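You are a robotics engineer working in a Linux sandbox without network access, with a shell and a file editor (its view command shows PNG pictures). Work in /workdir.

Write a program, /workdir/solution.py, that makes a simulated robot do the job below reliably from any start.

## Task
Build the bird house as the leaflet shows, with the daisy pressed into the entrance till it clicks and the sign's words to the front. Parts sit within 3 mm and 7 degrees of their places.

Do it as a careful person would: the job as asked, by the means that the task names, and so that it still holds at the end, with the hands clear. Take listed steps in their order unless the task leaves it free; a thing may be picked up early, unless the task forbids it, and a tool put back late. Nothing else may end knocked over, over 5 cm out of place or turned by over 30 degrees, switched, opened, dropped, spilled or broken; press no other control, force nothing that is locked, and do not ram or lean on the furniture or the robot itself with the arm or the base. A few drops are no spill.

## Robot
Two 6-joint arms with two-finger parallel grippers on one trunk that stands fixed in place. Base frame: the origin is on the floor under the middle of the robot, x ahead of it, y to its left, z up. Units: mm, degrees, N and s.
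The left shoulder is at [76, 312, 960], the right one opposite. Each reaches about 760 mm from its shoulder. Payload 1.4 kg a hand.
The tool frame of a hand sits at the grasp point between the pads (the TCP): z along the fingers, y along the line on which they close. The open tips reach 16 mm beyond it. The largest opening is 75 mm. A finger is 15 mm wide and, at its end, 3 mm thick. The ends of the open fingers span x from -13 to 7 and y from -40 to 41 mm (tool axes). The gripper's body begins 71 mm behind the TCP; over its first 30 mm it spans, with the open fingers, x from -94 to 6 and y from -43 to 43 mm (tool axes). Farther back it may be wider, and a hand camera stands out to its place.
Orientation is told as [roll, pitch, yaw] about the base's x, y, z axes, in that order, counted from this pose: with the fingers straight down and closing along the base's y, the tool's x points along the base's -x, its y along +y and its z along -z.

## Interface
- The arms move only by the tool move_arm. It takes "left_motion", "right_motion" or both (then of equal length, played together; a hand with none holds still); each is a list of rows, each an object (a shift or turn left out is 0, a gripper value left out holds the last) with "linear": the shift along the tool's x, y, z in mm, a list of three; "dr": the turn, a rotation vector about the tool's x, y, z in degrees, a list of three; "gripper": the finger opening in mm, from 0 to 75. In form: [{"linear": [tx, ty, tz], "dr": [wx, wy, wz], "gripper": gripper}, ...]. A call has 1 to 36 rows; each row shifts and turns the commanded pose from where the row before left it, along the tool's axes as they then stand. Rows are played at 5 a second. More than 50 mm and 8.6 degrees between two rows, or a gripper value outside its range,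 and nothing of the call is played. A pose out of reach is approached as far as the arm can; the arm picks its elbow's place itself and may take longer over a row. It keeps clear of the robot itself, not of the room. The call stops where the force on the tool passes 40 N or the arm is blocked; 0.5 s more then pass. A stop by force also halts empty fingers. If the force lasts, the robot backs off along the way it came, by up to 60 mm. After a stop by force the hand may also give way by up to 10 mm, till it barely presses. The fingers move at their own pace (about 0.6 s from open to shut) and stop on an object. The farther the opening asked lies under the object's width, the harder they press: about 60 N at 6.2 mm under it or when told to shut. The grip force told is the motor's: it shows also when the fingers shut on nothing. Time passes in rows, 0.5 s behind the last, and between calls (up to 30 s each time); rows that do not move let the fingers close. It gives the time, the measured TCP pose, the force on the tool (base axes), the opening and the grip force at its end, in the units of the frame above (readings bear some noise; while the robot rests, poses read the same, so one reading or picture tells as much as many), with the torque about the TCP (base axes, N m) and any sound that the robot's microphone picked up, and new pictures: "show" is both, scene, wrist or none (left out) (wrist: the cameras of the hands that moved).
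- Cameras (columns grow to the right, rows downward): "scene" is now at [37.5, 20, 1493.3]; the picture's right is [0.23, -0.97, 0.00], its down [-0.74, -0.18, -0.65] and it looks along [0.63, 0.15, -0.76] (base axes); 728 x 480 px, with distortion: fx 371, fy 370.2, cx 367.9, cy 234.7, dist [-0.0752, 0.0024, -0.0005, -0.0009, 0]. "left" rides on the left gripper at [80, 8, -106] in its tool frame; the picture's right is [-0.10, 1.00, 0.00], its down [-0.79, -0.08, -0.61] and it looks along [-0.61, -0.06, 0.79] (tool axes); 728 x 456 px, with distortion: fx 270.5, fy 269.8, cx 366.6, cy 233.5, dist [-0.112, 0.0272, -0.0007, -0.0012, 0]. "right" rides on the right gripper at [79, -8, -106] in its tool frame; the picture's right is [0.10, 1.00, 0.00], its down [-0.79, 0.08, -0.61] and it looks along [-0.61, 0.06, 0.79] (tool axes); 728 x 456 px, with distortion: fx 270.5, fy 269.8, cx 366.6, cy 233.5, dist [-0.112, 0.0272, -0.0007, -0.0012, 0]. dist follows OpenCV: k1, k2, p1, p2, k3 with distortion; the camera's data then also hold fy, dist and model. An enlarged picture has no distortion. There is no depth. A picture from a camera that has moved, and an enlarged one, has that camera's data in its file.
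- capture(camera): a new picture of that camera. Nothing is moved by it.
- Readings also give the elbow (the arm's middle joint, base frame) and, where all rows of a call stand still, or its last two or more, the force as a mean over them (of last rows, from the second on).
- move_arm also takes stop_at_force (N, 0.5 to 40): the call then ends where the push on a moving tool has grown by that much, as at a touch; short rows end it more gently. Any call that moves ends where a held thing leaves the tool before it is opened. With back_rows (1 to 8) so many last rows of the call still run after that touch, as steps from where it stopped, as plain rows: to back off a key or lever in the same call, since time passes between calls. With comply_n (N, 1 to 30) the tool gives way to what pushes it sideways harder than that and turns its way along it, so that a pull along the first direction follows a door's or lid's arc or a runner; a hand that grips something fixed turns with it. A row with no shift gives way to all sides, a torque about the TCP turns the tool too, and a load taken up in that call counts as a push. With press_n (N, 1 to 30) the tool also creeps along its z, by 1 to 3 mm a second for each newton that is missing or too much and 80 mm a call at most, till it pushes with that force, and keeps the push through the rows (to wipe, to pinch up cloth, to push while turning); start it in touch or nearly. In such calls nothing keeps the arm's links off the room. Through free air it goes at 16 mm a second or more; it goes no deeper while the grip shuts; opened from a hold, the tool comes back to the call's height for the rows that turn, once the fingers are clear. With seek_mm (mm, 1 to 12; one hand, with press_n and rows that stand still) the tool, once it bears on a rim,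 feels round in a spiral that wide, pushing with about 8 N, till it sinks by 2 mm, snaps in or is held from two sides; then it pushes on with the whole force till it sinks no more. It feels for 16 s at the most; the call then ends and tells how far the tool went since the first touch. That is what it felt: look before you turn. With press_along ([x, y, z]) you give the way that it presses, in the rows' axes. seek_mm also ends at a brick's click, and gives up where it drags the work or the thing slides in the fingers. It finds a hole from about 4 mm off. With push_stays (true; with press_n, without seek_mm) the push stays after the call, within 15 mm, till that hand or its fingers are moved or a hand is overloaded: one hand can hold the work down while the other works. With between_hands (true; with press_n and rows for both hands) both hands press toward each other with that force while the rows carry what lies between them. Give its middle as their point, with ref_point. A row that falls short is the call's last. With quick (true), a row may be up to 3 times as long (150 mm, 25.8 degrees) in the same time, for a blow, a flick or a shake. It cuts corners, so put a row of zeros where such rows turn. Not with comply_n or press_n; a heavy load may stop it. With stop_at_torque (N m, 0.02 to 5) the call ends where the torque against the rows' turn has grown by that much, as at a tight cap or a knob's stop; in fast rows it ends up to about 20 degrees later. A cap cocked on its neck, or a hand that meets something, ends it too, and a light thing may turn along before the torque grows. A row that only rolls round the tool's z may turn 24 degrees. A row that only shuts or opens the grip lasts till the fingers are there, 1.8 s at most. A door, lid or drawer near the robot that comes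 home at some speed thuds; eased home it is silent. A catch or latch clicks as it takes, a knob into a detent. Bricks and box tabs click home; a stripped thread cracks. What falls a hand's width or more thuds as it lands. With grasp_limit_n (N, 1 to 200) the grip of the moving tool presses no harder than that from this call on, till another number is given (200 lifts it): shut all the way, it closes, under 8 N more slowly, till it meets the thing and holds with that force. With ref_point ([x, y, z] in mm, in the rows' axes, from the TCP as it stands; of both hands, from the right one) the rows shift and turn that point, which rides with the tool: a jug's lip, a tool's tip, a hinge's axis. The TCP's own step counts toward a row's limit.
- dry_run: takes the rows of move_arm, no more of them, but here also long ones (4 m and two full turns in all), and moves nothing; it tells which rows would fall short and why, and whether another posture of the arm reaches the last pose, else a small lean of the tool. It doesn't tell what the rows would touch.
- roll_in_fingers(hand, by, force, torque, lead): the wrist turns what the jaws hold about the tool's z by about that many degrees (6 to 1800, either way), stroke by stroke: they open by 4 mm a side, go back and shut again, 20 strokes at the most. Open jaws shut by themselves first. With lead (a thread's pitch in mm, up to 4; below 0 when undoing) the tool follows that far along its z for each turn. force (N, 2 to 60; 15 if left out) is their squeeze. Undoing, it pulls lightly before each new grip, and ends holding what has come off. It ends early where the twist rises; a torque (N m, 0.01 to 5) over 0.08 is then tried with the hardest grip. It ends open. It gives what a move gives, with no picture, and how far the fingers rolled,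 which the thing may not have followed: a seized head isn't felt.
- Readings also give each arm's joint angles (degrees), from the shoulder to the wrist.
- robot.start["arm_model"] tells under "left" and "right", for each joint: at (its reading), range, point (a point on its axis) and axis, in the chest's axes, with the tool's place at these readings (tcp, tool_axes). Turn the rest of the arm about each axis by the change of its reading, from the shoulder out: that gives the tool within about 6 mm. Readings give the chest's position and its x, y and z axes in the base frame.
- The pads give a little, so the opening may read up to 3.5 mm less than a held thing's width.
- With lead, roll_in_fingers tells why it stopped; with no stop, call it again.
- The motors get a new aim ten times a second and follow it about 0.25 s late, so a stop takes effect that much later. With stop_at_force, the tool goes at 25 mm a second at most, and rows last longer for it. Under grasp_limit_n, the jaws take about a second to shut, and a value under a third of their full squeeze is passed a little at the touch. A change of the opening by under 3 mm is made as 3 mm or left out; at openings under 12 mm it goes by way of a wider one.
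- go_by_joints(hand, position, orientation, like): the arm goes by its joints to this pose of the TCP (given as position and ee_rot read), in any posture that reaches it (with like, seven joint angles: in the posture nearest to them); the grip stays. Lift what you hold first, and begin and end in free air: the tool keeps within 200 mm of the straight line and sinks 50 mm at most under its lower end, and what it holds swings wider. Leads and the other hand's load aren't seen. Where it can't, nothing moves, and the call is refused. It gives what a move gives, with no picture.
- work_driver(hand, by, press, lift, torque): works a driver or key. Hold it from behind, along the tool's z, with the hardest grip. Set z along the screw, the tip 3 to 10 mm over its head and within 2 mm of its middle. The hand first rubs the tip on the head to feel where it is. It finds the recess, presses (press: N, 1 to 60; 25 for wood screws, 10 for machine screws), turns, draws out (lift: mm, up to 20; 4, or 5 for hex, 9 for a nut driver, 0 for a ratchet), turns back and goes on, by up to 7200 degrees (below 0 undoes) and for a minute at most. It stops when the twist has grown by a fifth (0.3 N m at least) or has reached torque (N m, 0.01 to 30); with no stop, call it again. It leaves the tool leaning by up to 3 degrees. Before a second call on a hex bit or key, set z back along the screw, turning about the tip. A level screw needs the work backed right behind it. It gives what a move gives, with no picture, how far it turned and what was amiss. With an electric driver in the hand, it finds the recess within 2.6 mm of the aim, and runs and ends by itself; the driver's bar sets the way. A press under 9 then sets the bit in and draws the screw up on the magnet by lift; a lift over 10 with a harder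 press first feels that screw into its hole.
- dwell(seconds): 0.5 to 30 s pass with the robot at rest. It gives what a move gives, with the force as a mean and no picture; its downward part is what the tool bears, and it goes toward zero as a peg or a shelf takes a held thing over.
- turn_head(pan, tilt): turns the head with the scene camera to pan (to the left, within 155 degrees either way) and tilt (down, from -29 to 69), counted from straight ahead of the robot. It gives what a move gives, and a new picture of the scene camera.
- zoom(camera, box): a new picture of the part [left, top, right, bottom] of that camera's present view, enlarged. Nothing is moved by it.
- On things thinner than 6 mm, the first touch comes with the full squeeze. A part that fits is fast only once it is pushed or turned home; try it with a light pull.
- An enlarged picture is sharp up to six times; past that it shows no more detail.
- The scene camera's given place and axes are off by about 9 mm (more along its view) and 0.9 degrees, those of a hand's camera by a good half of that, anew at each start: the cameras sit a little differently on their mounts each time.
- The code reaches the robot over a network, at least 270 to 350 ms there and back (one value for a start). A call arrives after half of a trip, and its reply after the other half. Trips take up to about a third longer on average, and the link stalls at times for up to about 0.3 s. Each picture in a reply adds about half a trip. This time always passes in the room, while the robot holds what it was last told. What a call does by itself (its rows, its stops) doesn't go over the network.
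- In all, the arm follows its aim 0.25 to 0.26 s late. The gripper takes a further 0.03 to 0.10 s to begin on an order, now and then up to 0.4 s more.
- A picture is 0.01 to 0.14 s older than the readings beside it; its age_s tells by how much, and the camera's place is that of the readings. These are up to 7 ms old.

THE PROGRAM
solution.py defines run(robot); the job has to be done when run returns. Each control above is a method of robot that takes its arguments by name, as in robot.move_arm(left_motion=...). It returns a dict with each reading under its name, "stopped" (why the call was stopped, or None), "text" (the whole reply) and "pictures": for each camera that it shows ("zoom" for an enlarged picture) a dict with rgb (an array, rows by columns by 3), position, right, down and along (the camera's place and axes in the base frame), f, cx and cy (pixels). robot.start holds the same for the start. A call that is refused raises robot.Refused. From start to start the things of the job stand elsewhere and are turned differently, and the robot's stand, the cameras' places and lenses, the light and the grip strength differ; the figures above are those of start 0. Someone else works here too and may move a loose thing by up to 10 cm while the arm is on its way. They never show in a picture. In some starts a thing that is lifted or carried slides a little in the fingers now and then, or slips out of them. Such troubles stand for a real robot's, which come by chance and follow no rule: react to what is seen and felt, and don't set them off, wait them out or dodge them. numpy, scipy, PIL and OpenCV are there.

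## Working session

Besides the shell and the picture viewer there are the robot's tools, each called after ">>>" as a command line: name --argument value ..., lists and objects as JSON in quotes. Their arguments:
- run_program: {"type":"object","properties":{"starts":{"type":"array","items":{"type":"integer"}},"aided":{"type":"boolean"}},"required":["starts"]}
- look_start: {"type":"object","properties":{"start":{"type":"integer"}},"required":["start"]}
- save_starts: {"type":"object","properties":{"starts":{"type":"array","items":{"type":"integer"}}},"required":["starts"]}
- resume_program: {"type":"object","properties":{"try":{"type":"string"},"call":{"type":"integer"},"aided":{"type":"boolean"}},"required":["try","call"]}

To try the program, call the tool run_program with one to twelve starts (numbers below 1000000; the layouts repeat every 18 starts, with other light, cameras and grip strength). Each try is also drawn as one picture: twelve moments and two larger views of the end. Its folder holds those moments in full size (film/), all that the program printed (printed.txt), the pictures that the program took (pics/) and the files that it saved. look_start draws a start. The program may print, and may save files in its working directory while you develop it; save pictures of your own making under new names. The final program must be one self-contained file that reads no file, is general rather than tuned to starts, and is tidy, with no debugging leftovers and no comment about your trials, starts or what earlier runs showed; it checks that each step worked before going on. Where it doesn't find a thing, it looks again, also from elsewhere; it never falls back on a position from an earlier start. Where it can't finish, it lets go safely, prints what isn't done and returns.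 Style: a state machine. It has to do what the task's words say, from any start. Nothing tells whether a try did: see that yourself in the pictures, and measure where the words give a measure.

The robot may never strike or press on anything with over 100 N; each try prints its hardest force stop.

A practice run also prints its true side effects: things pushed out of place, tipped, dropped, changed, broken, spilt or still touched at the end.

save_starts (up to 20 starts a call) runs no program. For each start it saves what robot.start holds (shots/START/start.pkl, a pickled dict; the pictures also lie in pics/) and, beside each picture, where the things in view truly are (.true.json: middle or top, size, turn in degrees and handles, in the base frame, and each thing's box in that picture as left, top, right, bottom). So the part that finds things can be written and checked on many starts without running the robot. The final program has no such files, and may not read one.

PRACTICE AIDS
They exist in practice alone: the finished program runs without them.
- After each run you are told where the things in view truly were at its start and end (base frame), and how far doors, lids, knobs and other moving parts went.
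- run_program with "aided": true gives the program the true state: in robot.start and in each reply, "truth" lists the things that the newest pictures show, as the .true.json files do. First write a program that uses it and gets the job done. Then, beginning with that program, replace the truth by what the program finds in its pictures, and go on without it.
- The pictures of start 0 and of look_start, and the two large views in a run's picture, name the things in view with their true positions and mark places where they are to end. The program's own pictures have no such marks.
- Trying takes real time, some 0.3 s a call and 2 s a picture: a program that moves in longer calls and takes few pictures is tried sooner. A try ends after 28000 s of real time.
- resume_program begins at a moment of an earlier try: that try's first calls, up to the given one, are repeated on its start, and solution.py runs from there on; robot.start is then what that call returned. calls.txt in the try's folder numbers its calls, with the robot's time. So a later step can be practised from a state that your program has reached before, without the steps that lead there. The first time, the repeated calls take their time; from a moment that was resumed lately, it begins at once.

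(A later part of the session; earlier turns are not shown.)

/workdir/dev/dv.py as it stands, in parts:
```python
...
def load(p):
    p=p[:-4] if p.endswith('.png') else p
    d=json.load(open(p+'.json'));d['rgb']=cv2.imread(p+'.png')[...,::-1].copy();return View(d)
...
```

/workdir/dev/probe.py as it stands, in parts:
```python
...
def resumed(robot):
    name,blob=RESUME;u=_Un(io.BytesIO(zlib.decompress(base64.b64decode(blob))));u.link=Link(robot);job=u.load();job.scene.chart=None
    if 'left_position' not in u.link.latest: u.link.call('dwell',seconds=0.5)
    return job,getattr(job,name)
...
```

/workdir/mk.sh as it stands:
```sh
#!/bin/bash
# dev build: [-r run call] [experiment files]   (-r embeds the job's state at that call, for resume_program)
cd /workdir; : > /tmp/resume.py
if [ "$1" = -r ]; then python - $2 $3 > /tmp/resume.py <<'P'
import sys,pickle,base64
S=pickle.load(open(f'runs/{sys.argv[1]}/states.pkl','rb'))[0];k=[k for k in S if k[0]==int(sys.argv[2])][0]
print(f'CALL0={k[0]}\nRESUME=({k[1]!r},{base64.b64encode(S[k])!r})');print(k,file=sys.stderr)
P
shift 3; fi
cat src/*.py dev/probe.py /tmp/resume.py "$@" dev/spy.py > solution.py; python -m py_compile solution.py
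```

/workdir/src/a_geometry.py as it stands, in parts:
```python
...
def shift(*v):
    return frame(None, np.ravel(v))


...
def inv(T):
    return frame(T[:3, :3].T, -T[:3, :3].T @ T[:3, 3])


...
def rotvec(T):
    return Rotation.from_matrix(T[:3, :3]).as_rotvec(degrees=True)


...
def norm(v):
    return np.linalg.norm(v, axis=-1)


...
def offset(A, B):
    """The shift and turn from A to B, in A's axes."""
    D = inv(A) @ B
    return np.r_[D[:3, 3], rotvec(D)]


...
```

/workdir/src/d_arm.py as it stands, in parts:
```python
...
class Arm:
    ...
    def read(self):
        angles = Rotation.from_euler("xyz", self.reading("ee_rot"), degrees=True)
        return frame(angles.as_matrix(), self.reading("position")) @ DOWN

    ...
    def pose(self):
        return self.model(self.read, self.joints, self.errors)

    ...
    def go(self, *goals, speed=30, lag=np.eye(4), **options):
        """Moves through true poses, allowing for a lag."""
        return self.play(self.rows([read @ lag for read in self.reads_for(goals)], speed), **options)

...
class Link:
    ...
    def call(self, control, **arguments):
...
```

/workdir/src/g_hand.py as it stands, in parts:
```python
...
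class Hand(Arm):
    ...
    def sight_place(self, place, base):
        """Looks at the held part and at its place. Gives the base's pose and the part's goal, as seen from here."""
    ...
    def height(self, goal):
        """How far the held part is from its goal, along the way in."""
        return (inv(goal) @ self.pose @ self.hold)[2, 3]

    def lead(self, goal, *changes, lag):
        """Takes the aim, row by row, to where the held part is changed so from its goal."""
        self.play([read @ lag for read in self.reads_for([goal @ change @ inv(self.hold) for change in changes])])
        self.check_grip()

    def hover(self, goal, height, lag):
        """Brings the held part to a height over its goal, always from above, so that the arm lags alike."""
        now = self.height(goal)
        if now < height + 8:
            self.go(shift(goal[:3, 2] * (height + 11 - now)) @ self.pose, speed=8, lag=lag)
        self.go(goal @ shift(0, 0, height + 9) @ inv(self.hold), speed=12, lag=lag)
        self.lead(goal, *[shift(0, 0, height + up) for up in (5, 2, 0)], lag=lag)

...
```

```bash
cd /workdir && cat dev/probe.py dev/spy.py dev/ex7.py sp.sh dev/show.py
```

```text
import pickle, base64, io, os, zlib
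KN={'corner post':A_POST,'side wall':A_WALL,'plain gable':A_GABLE,'entrance gable':AN_ENTRANCE,'daisy ring':A_DAISY,'garden sign':A_SIGN,'picket fence':A_FENCE,'pitched roof':A_ROOF,'wooden bird':A_BIRD}
NAMES={id(k.shape):k.name for k in KN.values()};NAMES.update({id(v):k for k,v in BASES.items()})
_locate=locate
_vis=open('vision.txt','w')
def locate(views,shape,pose,spread,span=None,cover=(),axes=None):
    s=_locate(views,shape,pose,spread,span,cover,axes);pose=min(np.reshape(pose,(-1,4,4)),key=lambda p:norm(offset(p,s.pose)))
    _vis.write(f"{SPY._n} {NAMES.get(id(shape),'house')} sup={s.support:.2f} n={s.count:.0f} d={offset(pose,s.pose)} at={s.pose[:3,3].round(1)} yaw={yaw_of(s.pose):.1f} up={s.pose[2,2]:.2f}\n");_vis.flush()
    LOG.append((SPY._n,NAMES.get(id(shape),'house'),[(getattr(v,'call',None),v.pose) for v in views],pose,s.pose,s.support,axes))
    return s
_vinit=View.__init__
def _vi(self,picture): _vinit(self,picture);self.call=SPY._n
View.__init__=_vi
def note(*a): SPY._f.write('# '+' '.join(map(str,a))+'\n');SPY._f.flush()
_play=Arm.play
PLAYS=[]
def _p(s,*a,**k):
    r=_play(s,*a,**k);PLAYS.append((SPY._n,s.name,s.aim,s.read,s.joints,s.force,np.array(s.reading('ft_torque'))));return r
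Arm.play=_p
def report(sc):
    print('bases',{k:(v[:2,3].round(1).tolist(),round(float(yaw_of(v)),1)) for k,v in sc.bases.items()})
    for p in sc.parts:
        T=sc.pose_of(p)
        print('  ',p.kind.name,p.step,None if T is None else (apply(T,p.kind.shape.middle).round(1),round(float(yaw_of(T)),1),round(float(np.degrees(np.arccos(min(1,T[2,2])))),1)))

class _Pk(pickle.Pickler):
    def persistent_id(s,o):
        if isinstance(o,Kind): return 'K'+o.name
        if isinstance(o,Link): return 'L'
        if isinstance(o,type) and globals().get(o.__name__) is o: return 'T'+o.__name__
        if isinstance(o,np.ndarray) and o.size>20000: return 'N'
class _Un(pickle.Unpickler):
    def persistent_load(s,i):
        return {'K':lambda:[k for k in KN.values() if k.name==i[1:]][0],'L':lambda:s.link,'T':lambda:globals()[i[1:]],'N':lambda:None}[i[0]]()
def save_state(job,name):
    b=io.BytesIO();_Pk(b).dump(job);STATES[SPY._n,name]=zlib.compress(b.getvalue())
STATES={};RESUME=None
def resumed(robot):
    name,blob=RESUME;u=_Un(io.BytesIO(zlib.decompress(base64.b64decode(blob))));u.link=Link(robot);job=u.load();job.scene.chart=None
    if 'left_position' not in u.link.latest: u.link.call('dwell',seconds=0.5)
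    return job,getattr(job,name)
def _wrap(name):
    f=getattr(Job,name)
    def g(s):
        note(name,s.part and s.part.kind.name,s.place and s.place.step);save_state(s,name);return f(s)
    g.__name__=name;setattr(Job,name,g)
for _n,_f in list(vars(Job).items()):
    if callable(_f) and _f.__code__.co_argcount==1 and _n!='run': _wrap(_n)
_sp=Hand.sight_place
def _sight_place(s,place,base):
    b,g=_sp(s,place,base);P=s.pose@s.hold;k=s.part.kind
    P=min((P@t for t in k.twins),key=lambda p:norm(rotvec(inv(g)@p)))
    note('  mouth',(apply(inv(g)@P,k.mouth)-k.mouth-(0,0,place.sink)).round(1).tolist(),'rot',rotvec(inv(g)@P).round(1),'lag',offset(s.read,s.aim).round(1));return b,g
Hand.sight_place=_sight_place
def _loud(name):
    f=getattr(Hand,name)
    def g(s,goal,place,*a,**k):
        h=s.height(goal)-place.sink;r=f(s,goal,place,*a,**k);note(' ',name,f'{h:.1f} -> {s.height(goal)-place.sink:.1f}',r);return r
    setattr(Hand,name,g)
_loud('feel');_loud('push_home')
def run(robot):
    if RESUME: job,state=resumed(robot);job.run(state)
    else: job=Job(robot);job.run(job.survey)


import pickle, time, sys, traceback
np.set_printoptions(precision=2,suppress=True,linewidth=170)
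LOG=[]
class Spy:
    def __init__(s,robot):
        s._r=robot;s.start=robot.start;s.Refused=robot.Refused;s._n=globals().get('CALL0',0);s._f=open('spy.txt','w');s.truth=robot.start.get('truth');s._t=0
    def __getattr__(s,name):
        def f(**k):
            r=getattr(s._r,name)(**k);s._n+=1
            if r.get('truth'): s.truth=r['truth']
            h='left' if 'left_motion' in k or k.get('camera')=='left' or k.get('hand')=='left' else 'right'
            extra=[l for l in r['text'].split('\n') if not l.startswith(('time_s','left','right','chest','head pan'))]
            line=f"{s._n} {name} "+str({a:(len(b) if 'motion' in a else b) for a,b in k.items()})
            if 'left_position' in r:
                s._t=r['time_s']
                line+=f" t={r['time_s']} p={r[h+'_position']} r={r[h+'_ee_rot']} f={r[h+'_force']} gap={r[h+'_finger_gap']} g={r[h+'_grip_force']}"
                odd=[a for a in r if not a.startswith(('time_s','left','right','chest','head pan','text','pictures','truth','stopped'))]
                line+=f" stopped={r['stopped']} "+str({a:r[a] for a in odd})+' | '.join(extra)[:300]
            s._f.write(line+'\n');s._f.flush()
            return r
        return f
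_run=run
def run(robot):
    global SPY
    SPY=Spy(robot)
    try: _run(SPY)
    except Exception: traceback.print_exc(file=sys.stdout)
    pickle.dump(LOG,open('log.pkl','wb'));pickle.dump((STATES,PLAYS),open('states.pkl','wb'))
    print('cpu',time.process_time(),'calls',SPY._n,'t',SPY._t)

def run(robot):
    job=Job(robot)
    for h in job.hands: h.park()
    h=job.hands[0];c=h.chain
    h.fly(tool_pose((330,300,1050),0,20));h.grip(0)
    rng=np.random.default_rng(0)
    for tilt,x,y in ((0,400,130),(30,390,60)):
        h.go(tool_pose((x,y,900),0,tilt));h.go(tool_pose((x,y,790),0,tilt));h.aim=h.read
        a=h.aim
        for n in range(3): h.play([a,a,a]);LOG.append((tilt,h.aim,h.read,h.joints,h.force,np.array(h.reading('ft_torque'))))
        h.play([shift(0,0,-d)@a for d in (8,16,22,25)])
        q=c.solve(h.read)[0];T,p,ax=c.forward(q);J=np.c_[np.cross(ax[0],T[0,:3,3]-p[0])/1000,ax[0]].T
        K=np.array([80,80,80,15,10,10.])
        for F in [(0,0,-6),(0,0,-12),(0,0,-20),(6,0,-20),(-6,0,-20),(0,6,-20),(0,-6,-20),(0,0,-20),(0,0,-12),(0,0,-6),(0,0,-2)]:
            qa=q[0]+np.degrees(J.T@np.r_[F,0,0,0]/K);A=c.forward(qa[None])[0][0]
            h.play([between(h.aim,A,s) for s in (.25,.5,.75,1,1,1,1)])
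            LOG.append((tilt,h.aim,h.read,h.joints,h.force,np.array(h.reading('ft_torque'))))
            print(F,h.force,h.read[:3,3]-T[0,:3,3],rotvec(inv(T[0])@h.read))
        h.go(tool_pose((x,y,900),0,tilt))
#!/bin/bash
# sp.sh run from to : short spy log
awk -v a=${2:-0} -v b=${3:-99999} '$1!="#"{n=$1} n>=a && n<=b' runs/$1/spy.txt | grep -v -E "^[0-9]+ (capture|zoom)" | sed 's/stopped=None {}//; s/move_arm//; s/_motion//; s/ g=[0-9.]*//; s/[{}'"'"']//g; s/, / /g; s/  */ /g' | cut -c1-${4:-200}
# usage: show.py run call [call...] : pictures used in the fits logged at these calls, with fitted outlines
exec(open('/workdir/dev/dv.py').read())
SH={k.name:k.shape for k in (A_POST,A_WALL,A_GABLE,AN_ENTRANCE,A_DAISY,A_SIGN,A_FENCE,A_ROOF,A_BIRD)};SH.update(BASES)
def pic(run,n):
    fs=sorted(glob.glob(f'/workdir/runs/{run}/pics/*.png'),key=lambda p:int(p.split('/')[-1].split('_')[0]));fs=[f for f in fs if '/000_' not in f]
    ns=[int(l.split()[0]) for l in open(f'/workdir/runs/{run}/spy.txt') if l.split()[1] in ('capture','zoom','turn_head')]
    return load(fs[len(fs)-len(ns)+ns.index(n)])
def show(run,calls,overlay=True,s=1):
    L=pickle.load(open(f'/workdir/runs/{run}/log.pkl','rb'));ims=[]
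    for c in calls:
        es=[e for e in L if any(n==c for n,_ in e[2])]
        v=pic(run,c)
        im=cv2.resize(v.rgb[...,::-1],None,fx=s,fy=s,interpolation=cv2.INTER_CUBIC)
        if es and overlay:
            v.pose=[p for n,p in es[0][2] if n==c][0]
            things=[(SH[e[1]],e[4]) for e in es if e[1] in SH]
            for k,t in enumerate(things): draw(v,[t],[o for o in things if o[0] is not t[0]],s,im,[(0,0,255),(255,0,0),(0,255,255),(255,0,255)][k%4])
        cv2.putText(im,str(c),(5,20),0,.7,(255,255,255),2);ims.append(im)
    return ims
if __name__=='__main__':
    a=sys.argv[1:];raw='raw' in a;a=[x for x in a if x!='raw']
    ims=show(a[0],[int(x) for x in a[1:]],not raw);sheet(ims,2 if len(ims)>1 else 1,size=(728,456))
```

View /workdir/start0/pics/000_scene.png

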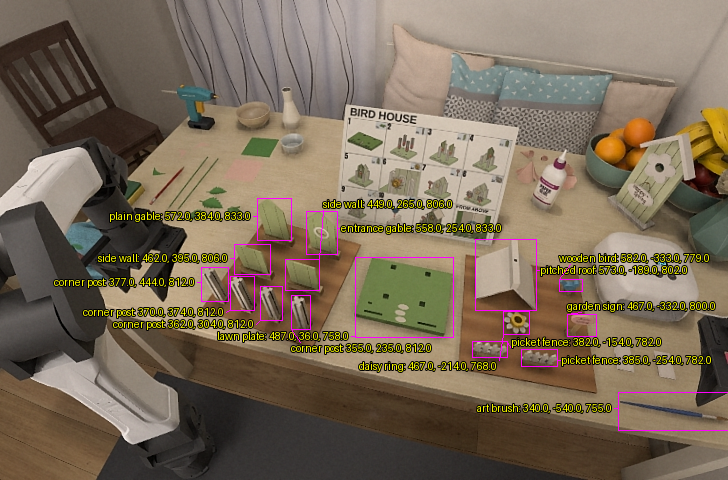

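```bash
cd /workdir && ls runs pics shots start0 | head -80; python -c "
import json
d=json.load(open('shots/0/pics/000_scene.true.json'))
for t in (d if isinstance(d,list) else d['things'] if 'things' in d else d): print(t)
" | cut -c1-330; ls runs/014_start0 | head; ./sp.sh 014_start0 239 300 170
```

```text
pics:

runs:
002_start0
003_start0
004_start0
004_start4
005_start3
006_start3
007_start2
008_start2
008_start20
009_start0
009_start1
009_start2
009_start3
009_start4
009_start5
009_start6
009_start7
009_start8
010_start1
010_start13
010_start2
010_start6
010_start7
010_start8
011_start0
011_start2
012_start0
012_start8
013_start8
014_start0
014_start8
015_start26

shots:
0
1
10
11
12
13
14
15
16
17
2
3
4
5
6
7
8
9

start0:
pics
{'name': 'lawn plate', 'centre': [487.0, 36.0, 758.0], 'size': [200.0, 160.0, 16.0], 'yaw': -91.0, 'tilt': 0, 'foot_top_z': [750.0, 766.0], 'box': [355, 257, 453, 337]}
{'name': 'corner post', 'centre': [377.0, 444.0, 812.0], 'size': [20.0, 20.0, 111.0], 'yaw': -96.0, 'tilt': 0, 'foot_top_z': [757.0, 868.0], 'box': [201, 267, 228, 301]}
{'name': 'corner post', 'centre': [370.0, 374.0, 812.0], 'size': [20.0, 20.0, 111.0], 'yaw': -96.0, 'tilt': 0, 'foot_top_z': [757.0, 868.0], 'box': [230, 276, 254, 310]}
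{'name': 'corner post', 'centre': [362.0, 304.0, 812.0], 'size': [20.0, 20.0, 111.0], 'yaw': -96.0, 'tilt': 0, 'foot_top_z': [757.0, 868.0], 'box': [260, 286, 282, 320]}
{'name': 'corner post', 'centre': [355.0, 235.0, 812.0], 'size': [20.0, 20.0, 111.0], 'yaw': -96.0, 'tilt': 0, 'foot_top_z': [757.0, 868.0], 'box': [291, 295, 310, 329]}
{'name': 'side wall', 'centre': [462.0, 395.0, 806.0], 'size': [71.0, 100.0, 4.0], 'yaw': -96.0, 'tilt': 90, 'foot_top_z': [756.0, 856.0], 'box': [234, 244, 270, 274]}
{'name': 'side wall', 'centre': [449.0, 265.0, 806.0], 'size': [71.0, 100.0, 4.0], 'yaw': -96.0, 'tilt': 90, 'foot_top_z': [756.0, 856.0], 'box': [285, 259, 319, 290]}
{'name': 'plain gable', 'centre': [572.0, 384.0, 833.0], 'size': [71.0, 154.0, 4.0], 'yaw': -96.0, 'tilt': 90, 'foot_top_z': [756.0, 910.0], 'box': [257, 198, 291, 240]}
{'name': 'entrance gable', 'centre': [558.0, 254.0, 833.0], 'size': [71.0, 154.0, 4.0], 'yaw': -96.0, 'tilt': 90, 'foot_top_z': [756.0, 910.0], 'box': [306, 211, 337, 254]}
{'name': 'pitched roof', 'centre': [573.0, -189.0, 802.0], 'size': [139.0, 122.0, 92.0], 'yaw': -89.0, 'tilt': 0, 'foot_top_z': [756.0, 848.0], 'box': [475, 239, 536, 310]}
{'name': 'picket fence', 'centre': [382.0, -154.0, 782.0], 'size': [64.0, 5.0, 51.0], 'yaw': -89.0, 'tilt': 0, 'foot_top_z': [757.0, 808.0], 'box': [472, 341, 507, 357]}
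{'name': 'picket fence', 'centre': [385.0, -254.0, 782.0], 'size': [64.0, 5.0, 51.0], 'yaw': -89.0, 'tilt': 0, 'foot_top_z': [757.0, 808.0], 'box': [521, 349, 557, 366]}
{'name': 'garden sign', 'centre': [467.0, -332.0, 800.0], 'size': [48.0, 11.0, 88.0], 'yaw': -89.0, 'tilt': 0, 'foot_top_z': [756.0, 844.0], 'box': [567, 314, 596, 336]}
{'name': 'wooden bird', 'centre': [582.0, -333.0, 779.0], 'size': [53.0, 14.0, 45.0], 'yaw': -89.0, 'tilt': 0, 'foot_top_z': [756.0, 801.0], 'box': [559, 279, 582, 291]}
{'name': 'daisy ring', 'centre': [467.0, -214.0, 768.0], 'size': [54.0, 54.0, 24.0], 'yaw': -94.0, 'tilt': 0, 'foot_top_z': [756.0, 780.0], 'box': [503, 311, 529, 334]}
{'name': 'art brush', 'centre': [340.0, -540.0, 755.0], 'size': [225.0, 9.0, 10.0], 'yaw': -90.0, 'tilt': 0, 'foot_top_z': [750.0, 760.0], 'box': [618, 392, 732, 430]}
calls.txt
film
film.png
log.pkl
pics
printed.txt
solution.py
spy.txt
states.pkl
vision.txt
# choose post 2
# pick side wall 4
240 left: 33 t=441.0 p=[448.3 238.1 883.3] r=[-1.6 -30.7 84.0] f=[-5.1 3.3 -0.9] gap=18.2 
242 left: 6 t=443.6 p=[446.1 249.2 859.6] r=[-1.7 -30.8 83.7] f=[-0.4 -0.2 0.4] gap=18.2 
243 left: 5 t=445.4 p=[448.1 259.2 845.7] r=[-1.6 -30.8 83.7] f=[-0.7 -0.7 -0.7] gap=18.2 
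244 left: 1 t=446.7 p=[448.1 259.4 845.0] r=[-1.5 -30.8 83.6] f=[-0.8 -0.4 0.4] gap=3.1 
245 left: 6 t=448.7 p=[445.6 260.3 873.7] r=[-0.4 -31.0 83.1] f=[-0.1 -0.8 -0.4] gap=3.1 
# carry side wall 4
246 left: 15 t=452.6 p=[441.5 2.7 1000.4] r=[0.1 -31.4 1.7] f=[-4.5 4.3 -3.8] gap=3.1 
# mouth [[-3.5 1.2 44.0] [-3.5 1.1 43.6]] rot [ 0.3 0.4 -0.1] lag [-3.1 -0.6 -0.1 0.2 -0. -0.1]
# insert side wall 4
249 left: 5 t=455.8 p=[442.6 1.9 965.6] r=[0.4 -31.1 1.7] f=[1.9 -2.9 0.9] gap=3.1 
250 left: 3 t=457.2 p=[442.7 1.5 956.7] r=[0.3 -31.1 1.7] f=[-1.0 1.3 0.1] gap=3.1 
# mouth [[-2.1 0.1 0.2] [-2.1 -0.0 -0.2]] rot [ 0.4 0.3 -0.1] lag [-5. 0.8 -3.9 0.4 -0.7 -0.4]
253 left: 4 t=460.2 p=[445.8 0.8 958.0] r=[-0.9 -32.3 2.5] f=[1.9 -1.2 1.4] gap=3.1 
254 left: 34 t=467.8 p=[445.9 1.1 957.9] r=[-0.9 -32.3 2.4] f=[1.0 -1.3 0.3] gap=3.1 
# feel 1.2 -> 1.1 None
255 left: 34 t=475.5 p=[444.8 1.3 957.9] r=[-0.9 -32.2 2.5] f=[0.6 -1.3 0.0] gap=3.1 
# feel 1.1 -> 1.1 None
256 left: 5 t=477.3 p=[443.6 1.6 969.2] r=[-0.9 -32.2 2.6] f=[0.3 0.1 -0.7] gap=3.1 
257 left: 1 t=478.4 p=[443.3 2.0 972.5] r=[-0.8 -32.0 2.6] f=[-5.0 5.1 -2.6] gap=3.1 
258 left: 3 t=479.8 p=[444.0 2.5 962.8] r=[-0.6 -31.8 2.5] f=[-0.4 -0.3 0.7] gap=3.1 
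# mouth [[-0.3 -1.3 5.9] [-0.3 -1.3 6.2]] rot [-0.3 -0.3 -0.1] lag [-4. 0.4 -1.5 0.1 -0.3 -0. ]
261 left: 4 t=482.7 p=[446.3 1.0 957.8] r=[-1.0 -32.3 2.7] f=[0.3 0.0 0.5] gap=3.1 
262 left: 34 t=490.4 p=[446.4 2.6 957.9] r=[-0.8 -32.2 2.8] f=[-0.3 -0.4 0.8] gap=3.1 
# feel 1.1 -> 1.2 None
263 left: 34 t=498.0 p=[445.4 2.7 957.5] r=[-0.9 -32.5 2.8] f=[0.8 0.1 -0.4] gap=3.1 
# feel 1.2 -> 0.8 None
264 left: 5 t=499.9 p=[444.8 2.8 970.3] r=[-1.0 -32.5 2.9] f=[0.4 0.7 -0.9] gap=3.1 
265 left: 1 t=500.9 p=[443.2 3.3 970.2] r=[-0.8 -32.0 2.7] f=[-1.0 1.5 -0.5] gap=3.1 
266 left: 3 t=502.4 p=[442.3 2.6 961.5] r=[-0.5 -31.8 2.5] f=[-4.8 6.4 -2.8] gap=3.1 
# mouth [[-0.2 -0.0 4.9] [-0.2 0.1 5.6]] rot [-0.2 -0.6 0.1] lag [-5.7 1.1 0.2 -0. -0.2 0. ]
269 left: 4 t=505.3 p=[446.6 0.4 958.2] r=[-1.1 -31.9 2.7] f=[1.0 -0.8 2.2] gap=3.1 
270 left: 34 t=513.0 p=[446.5 0.8 958.0] r=[-1.0 -32.3 2.8] f=[-0.6 0.6 0.3] gap=3.1 
# feel 1.9 -> 1.7 None
271 left: 34 t=520.6 p=[445.4 2.0 957.9] r=[-0.7 -31.7 2.5] f=[-0.1 0.2 1.0] gap=3.1 
# feel 1.7 -> 1.6 None
272 left: 5 t=522.4 p=[445.7 1.9 972.1] r=[-0.8 -31.9 2.5] f=[2.3 -2.3 1.7] gap=3.1 
273 left: 1 t=523.5 p=[443.9 2.3 969.0] r=[-0.5 -31.4 2.3] f=[-0.6 0.5 0.8] gap=3.1 
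274 left: 3 t=524.9 p=[443.6 2.5 959.3] r=[-0.3 -31.2 2.2] f=[0.5 -0.8 0.6] gap=3.1 
# mouth [[-0.8 -0.8 2.9] [-0.8 -1.0 3.0]] rot [-0.1 -0.1 -0.2] lag [-5.3 0.7 -1. -0. -0.3 -0. ]
277 left: 4 t=527.8 p=[445.5 0.8 958.1] r=[-0.9 -31.6 2.7] f=[3.6 -3.0 2.3] gap=3.1 
278 left: 34 t=535.5 p=[447.0 1.7 958.0] r=[-0.9 -32.0 2.7] f=[0.3 -0.7 2.5] gap=3.1 
# feel 1.8 -> 1.7 None
279 left: 34 t=543.2 p=[445.6 2.6 957.9] r=[-0.7 -31.7 2.7] f=[-0.1 1.4 0.3] gap=3.1 
# feel 1.7 -> 1.6 None
280 left: 5 t=545.0 p=[445.8 2.9 967.9] r=[-0.6 -31.6 2.5] f=[-0.8 0.4 -0.9] gap=3.1 
281 left: 1 t=546.2 p=[445.4 4.0 967.8] r=[-0.3 -31.4 2.5] f=[-4.1 3.3 -3.4] gap=3.1 
282 left: 3 t=547.7 p=[444.1 3.1 959.9] r=[-0.2 -31.2 2.3] f=[1.8 -2.1 1.0] gap=3.1 
# mouth [[-0.5 0.4 3.6] [-0.5 0.2 3.4]] rot [ 0. 0.2 -0.1] lag [-5.7 0.9 -0.6 -0. -0.2 -0.1]
285 left: 4 t=550.6 p=[447.1 1.4 958.0] r=[-0.9 -31.9 2.7] f=[1.1 -0.8 1.6] gap=3.1 
286 left: 34 t=558.2 p=[446.9 1.3 957.6] r=[-0.8 -32.4 2.7] f=[0.1 0.4 2.6] gap=3.1 
# feel 1.5 -> 1.1 None
287 left: 34 t=565.9 p=[446.4 2.9 957.6] r=[-0.6 -32.2 2.8] f=[-1.6 0.8 -0.1] gap=3.1 
# feel 1.1 -> 1.2 None
288 left: 5 t=567.7 p=[446.8 3.7 972.6] r=[-0.8 -32.2 3.0] f=[3.7 -4.1 2.0] gap=3.1 
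289 left: 1 t=568.7 p=[443.6 3.4 968.8] r=[-0.2 -31.5 2.5] f=[-3.6 4.6 -3.2] gap=3.1 
290 left: 3 t=570.1 p=[444.2 2.9 961.8] r=[-0.2 -31.5 2.6] f=[0.0 0.0 0.3] gap=3.1 
# mouth [[0.8 0.1 5.4] [0.8 0.4 5.9]] rot [ 0. -0.4 0.2] lag [-4.6 0.8 1. 0.1 -0.1 0. ]
293 left: 4 t=573.1 p=[447.6 2.0 958.2] r=[-1.1 -32.2 3.0] f=[4.1 -4.9 3.9] gap=3.1 
294 left: 34 t=580.8 p=[447.2 2.8 957.9] r=[-0.8 -32.3 2.9] f=[1.3 -0.3 1.5] gap=3.1 
# feel 2.0 -> 1.7 None
295 left: 34 t=588.4 p=[445.8 3.0 957.6] r=[-0.9 -32.3 2.8] f=[-1.6 2.4 0.4] gap=3.1 
# feel 1.7 -> 1.4 None
296 left: 5 t=590.3 p=[444.9 4.0 965.1] r=[-0.5 -31.9 2.6] f=[-0.8 -0.1 -1.2] gap=3.1 
297 left: 1 t=591.3 p=[444.3 3.4 970.5] r=[-0.5 -31.6 2.5] f=[2.2 -2.1 1.1] gap=3.1 
298 left: 3 t=592.7 p=[443.6 3.8 959.2] r=[-0.1 -31.2 2.3] f=[-0.2 0.0 -0.1] gap=3.1 
# mouth [[-0.6 1.0 3.0] [-0.6 1.1 3.0]] rot [0.1 0. 0. ] lag [-5.5 -0.3 0.3 0.1 -0. -0.1]
```

```bash
cd /workdir && grep -l -E "seek_mm|press_n|comply_n" runs/*/spy.txt runs/*/calls.txt dev/*.py; grep -h -E "seek_mm|press_n|comply_n" runs/*/spy.txt | cut -c1-500 | head -20; head -5 runs/014_start0/calls.txt | cut -c1-300; ./sp.sh 014_start8 298 420 150 | grep -v "^[0-9]* left: [0-9] \|^[0-9]* right: [0-9] " | head -60
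```

```text
1 2.7 s move_arm
2 5.6 s move_arm
3 7.1 s turn_head
4 7.8 s zoom
5 8.9 s zoom
# choose post 3
# pick side wall 4
299 left: 23 t=563.3 p=[533.0 317.7 884.8] r=[2.4 -28.7 -86.1] f=[-8.7 -1.6 -1.0] gap=18.2 
# carry side wall 4
307 left: 20 t=578.4 p=[500.1 7.8 1005.1] r=[-2.3 -32.8 1.4] f=[-0.8 0.2 0.8] gap=3.0 
# mouth [[-2.3 -1.2 44.3] [-2.3 -1.7 44.1]] rot [-0.1 0.2 -0.4] lag [-1.1 -0.4 0.6 -0.1 0.1 0.1]
# insert side wall 4
# mouth [[-2.1 -0.6 0.6] [-2.2 -0.8 -0.5]] rot [ 0.6 0.9 -0.2] lag [-5. 2.8 -3.2 0.3 -0.5 -0.4]
316 left: 23 stop_at_force: 14 t=593.1 p=[502.3 8.9 868.1] r=[-2.9 -33.5 1.8] f=[-1.5 -0.7 2.2] gap=3.0 
# push_home -3.9 -> -93.1 False
317 left: 17 t=597.4 p=[501.9 11.1 978.3] r=[-3.4 -33.9 2.2] f=[-1.7 1.8 -0.9] gap=3.0 
# mouth [[0.9 2.4 5.2] [0.9 2.5 5.1]] rot [-0.1 0.1 0. ] lag [-3.1 -0.3 -2.4 0.2 -0.2 -0.1]
# mouth [[0.2 2.2 2.3] [0.2 2.3 1.9]] rot [0.3 0.3 0.1] lag [-4.1 -1.2 -4.3 0.4 -0.5 -0.3]
# mouth [[1.1 -0.1 3.0] [1.1 0.1 2.7]] rot [0. 0.2 0.2] lag [-4. -2.3 -6.3 0.5 -0.5 -0. ]
334 left: 23 stop_at_force: 14 t=621.0 p=[499.8 7.3 861.9] r=[-3.1 -34.2 2.3] f=[-1.3 -0.3 0.0] gap=3.0 
# push_home -2.7 -> -97.5 False
335 left: 17 t=625.3 p=[499.5 7.6 977.3] r=[-3.7 -34.8 2.4] f=[-1.8 2.2 -0.6] gap=3.0 
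# mouth [[2.2 -0.2 4.9] [2.1 -0.0 6.3]] rot [-0.3 -1.2 0.2] lag [-3.3 -1.1 -4. 0.2 -0.1 -0. ]
342 left: 23 stop_at_force: 14 t=637.4 p=[500.6 6.3 859.8] r=[-2.4 -33.4 1.8] f=[-2.1 0.7 1.1] gap=3.0 
# push_home -2.2 -> -97.0 True
# check side wall 4
# survey side wall 4
348 left: 36 t=652.1 p=[260.3 507.9 998.4] r=[3.6 -7.2 46.6] f=[0.6 -0.1 -0.7] gap=12.2 
350 turn_head pan: 0.0 tilt: 52 t=655.7 p=[179.2 -529.8 1022.0] r=[-0.1 -0.6 -55.9] f=[-0.4 1.3 0.5] gap=74.9 
# choose side wall 4
# pick side wall 5
360 left: 24 t=672.8 p=[532.1 395.0 885.0] r=[-4.7 -30.8 97.6] f=[-1.4 0.2 1.1] gap=17.9 
# carry side wall 5
371 left: 16 t=690.0 p=[504.1 93.8 996.2] r=[-1.2 -32.6 1.0] f=[7.2 -3.2 2.0] gap=3.0 
# mouth [[1.5 1.6 35.5] [1.5 1.5 36.4]] rot [ 0.5 -0.8 -0. ] lag [0. 0. 0. 0. 0. 0.]
# insert side wall 5
# mouth [[0.9 -2.0 8.5] [0.9 -2.7 8.7]] rot [-0. -0.1 -0.6] lag [ 1. 1.7 2.1 -0.1 0.2 -0.1]
# mouth [[-0.9 -0.8 5.2] [-0.9 -1.1 5.0]] rot [ 0.2 0.2 -0.3] lag [ 1.4 2.8 3.9 -0.1 -0.1 -0.4]
384 left: 34 t=710.0 p=[508.1 92.3 963.9] r=[-2.7 -33.5 2.3] f=[-6.0 3.3 0.0] gap=3.0 
# feel 4.3 -> 3.5 None
385 left: 34 t=717.6 p=[507.4 93.2 964.2] r=[-2.7 -33.4 2.2] f=[-0.8 0.9 0.7] gap=3.0 
# feel 3.5 -> 3.8 None
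# mouth [[2.4 0.6 4.2] [2.4 0.9 5.5]] rot [-0.4 -1.1 0.3] lag [ 3.1 1.1 4.5 -0.3 0.8 -0.1]
392 left: 34 t=732.6 p=[507.5 93.1 964.3] r=[-2.2 -32.7 2.0] f=[-3.3 2.2 -0.7] gap=3.0 
# feel 3.7 -> 3.4 None
393 left: 34 t=740.3 p=[506.7 92.7 964.2] r=[-2.2 -32.6 1.9] f=[-2.4 0.6 -0.3] gap=3.0 
# feel 3.4 -> 3.3 None
# mouth [[-0.8 0.6 3.7] [-0.8 1.1 3.5]] rot [0. 0.2 0.4] lag [ 1.8 1.5 4.8 -0.2 0.3 0. ]
401 left: 23 stop_at_force: 14 t=754.8 p=[502.9 92.3 864.3] r=[-1.4 -31.2 0.9] f=[-0.2 -1.0 4.9] gap=3.0 
# push_home -3.1 -> -96.4 False
402 left: 17 t=759.1 p=[502.4 93.9 973.9] r=[-1.4 -31.2 0.9] f=[-2.0 0.3 0.0] gap=3.0 
# mouth [[-3.2 -0.4 1.9] [-3.2 -0.4 0.9]] rot [ 0.1 0.9 -0.1] lag [ 0.6 0.5 4. -0.1 0.3 -0.1]
# mouth [[2.2 -0.7 3.1] [2.2 -0.7 3.8]] rot [-0. -0.6 -0. ] lag [ 1.2 1. 3.7 -0.1 0.1 -0.1]
413 left: 34 t=777.8 p=[506.3 93.5 964.4] r=[-2.3 -32.5 1.4] f=[0.3 -0.4 0.4] gap=3.0 
# feel 2.8 -> 2.8 None
414 left: 34 t=785.5 p=[506.1 93.7 964.2] r=[-2.3 -32.9 1.4] f=[0.7 -1.0 -0.1] gap=3.0 
# feel 2.8 -> 2.6 None
# mouth [[0.0 0.6 6.8] [0.0 0.6 7.3]] rot [-0.3 -0.4 -0. ] lag [ 2.3 0.7 7.1 -0.4 0.7 -0. ]
```

```bash
cd /workdir && cat > dev/ex8.py <<'E'

def run(robot):
    job,state=resumed(robot)
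    h,place,base=job.plan.arm,job.place,job.base
    kind=h.part.kind
    twin=min(kind.twins,key=lambda o:norm(rotvec(inv(h.scene.goal(place)@o)@job.plan.place.part)))
    goal,lag=base@place.slot@twin,np.eye(4)
    for k,(off,press,seek) in enumerate([(1.5,6,3),(-1.5,6,3),(1.5,3,4),(-1.5,10,5),(1.5,6,2)]):
        for up in (10,4):
            h.hover(goal,place.sink+up,lag);lag=h.lag
            base,goal=h.sight_place(place,base);goal=goal@twin
        h.lead(goal,*[shift(0,off,place.sink+up) for up in (2.5,0.5,-1)],lag=h.lag)
        h0=h.height(goal)-place.sink;p0=h.read
        r=h.link.call('move_arm',**{h.name+'_motion':[{}]*5},press_n=press,seek_mm=seek,press_along=(h.pose[:3,:3].T@-Z).tolist())
        print(k,off,press,seek,round(h0,1),'->',round(h.height(goal)-place.sink,1),h.read[:3,3]-p0[:3,3],h.force,r['stopped'],[l for l in r['text'].split('\n') if not l.startswith(('time_s','left','right','chest','head pan'))])
        h.aim=h.read;lag=np.eye(4)
        hand=h.pose;d=place.sink+20-h.height(goal)
        h.go(*[shift(0,0,d*s)@hand for s in (.25,.5,.75,1)],speed=10);lag=h.lag
        print('   lag',offset(h.read,h.aim))
E
./mk.sh -r 014_start0 248 dev/ex8.py
```

```text
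(248, 'insert')
```

>>> resume_program --try "014_start0" --call 248

```text
start 0: the program ran to its end; ended at 589 s after 61 calls; force stops 0; side effects: house side is still touched; picture: runs/016_start0/film.png
truly, at the start (base frame, mm): lawn plate middle [487.0, 36.0, 758.0], turned -91.0 degrees; corner post middle [377.0, 444.0, 812.0], turned -96.0 degrees; corner post middle [370.0, 374.0, 812.0], turned -96.0 degrees; corner post middle [362.0, 304.0, 812.0], turned -96.0 degrees; corner post middle [355.0, 235.0, 812.0], turned -96.0 degrees; side wall middle [462.0, 395.0, 806.0], turned -96.0 degrees; side wall middle [449.0, 265.0, 806.0], turned -96.0 degrees; plain gable middle [572.0, 384.0, 833.0], turned -96.0 degrees; entrance gable middle [558.0, 254.0, 833.0], turned -96.0 degrees; pitched roof middle [573.0, -189.0, 802.0], turned -89.0 degrees; picket fence middle [382.0, -154.0, 782.0], turned -89.0 degrees; picket fence middle [385.0, -254.0, 782.0], turned -89.0 degrees; garden sign middle [467.0, -332.0, 800.0], turned -89.0 degrees; wooden bird middle [582.0, -333.0, 779.0], turned -89.0 degrees; daisy ring middle [467.0, -214.0, 768.0], turned -94.0 degrees; art brush middle [340.0, -540.0, 755.0], turned -90.0 degrees
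truly, at the end (base frame, mm): lawn plate middle [425.0, 49.0, 758.0], turned -87.0 degrees; corner post middle [407.0, 6.0, 811.0], turned -87.0 degrees; corner post middle [487.0, 94.0, 811.0], turned -178.0 degrees; corner post middle [517.0, 10.0, 811.0], turned -88.0 degrees; corner post middle [403.0, 90.0, 811.0], turned -88.0 degrees; side wall middle [455.0, 9.0, 934.0], turned -177.0 degrees; plain gable middle [571.0, 384.0, 833.0], turned -96.0 degrees; entrance gable middle [558.0, 254.0, 833.0], turned -96.0 degrees; pitched roof middle [573.0, -189.0, 802.0], turned -89.0 degrees; picket fence middle [382.0, -154.0, 782.0], turned -89.0 degrees; picket fence middle [385.0, -254.0, 782.0], turned -89.0 degrees; garden sign middle [467.0, -332.0, 800.0], turned -89.0 degrees; wooden bird middle [582.0, -333.0, 779.0], turned -89.0 degrees; daisy ring middle [467.0, -214.0, 768.0], turned -94.0 degrees; art brush middle [340.0, -540.0, 755.0], turned -90.0 degrees; roof board middle [494.0, -236.0, 759.0], turned -89.0 degrees
0 1.5 6 3 1.6 -> -12.1 [  6.1  -0.4 -14.8] [-0.9  1.2 -1.3] stopped in row 5 (left hand): it sank and bears again, or is held from two sides; the commanded pose is now the measured one ['the left tool went since the first touch: [0.6, 4.8, -15.2]', 'stopped in row 5 (left hand): it sank and bears again, or is held from two sides; the commanded pose is now the measured one']
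   lag [-0.38  2.11 -1.91 -0.36 -0.12 -0.07]
1 -1.5 6 3 -0.5 -> -79.5 [ -1.3   0.  -79.2] [-1.  -0.1  0.1] None []
   lag [-0.65  0.53 -3.79 -0.13  0.18  0.07]
2 1.5 3 4 2.2 -> -76.6 [ -0.1   0.6 -78.9] [-0.5 -0.8  0.7] None []
   lag [-0.99  1.33 -3.69 -0.04 -0.02 -0.27]
3 -1.5 10 5 2.1 -> -77.5 [  1.9  -0.2 -79.7] [0.2 0.7 0.7] None []
   lag [-1.38 -0.12 -2.97  0.07 -0.12 -0.09]
4 1.5 6 2 -0.5 -> -78.2 [  2.3   0.1 -77.8] [0.3 0.6 0.8] None []
   lag [ 0.56 -0.86 -1.18 -0.03  0.08  0.08]
cpu 4.277411776 calls 309 t 589.1
```

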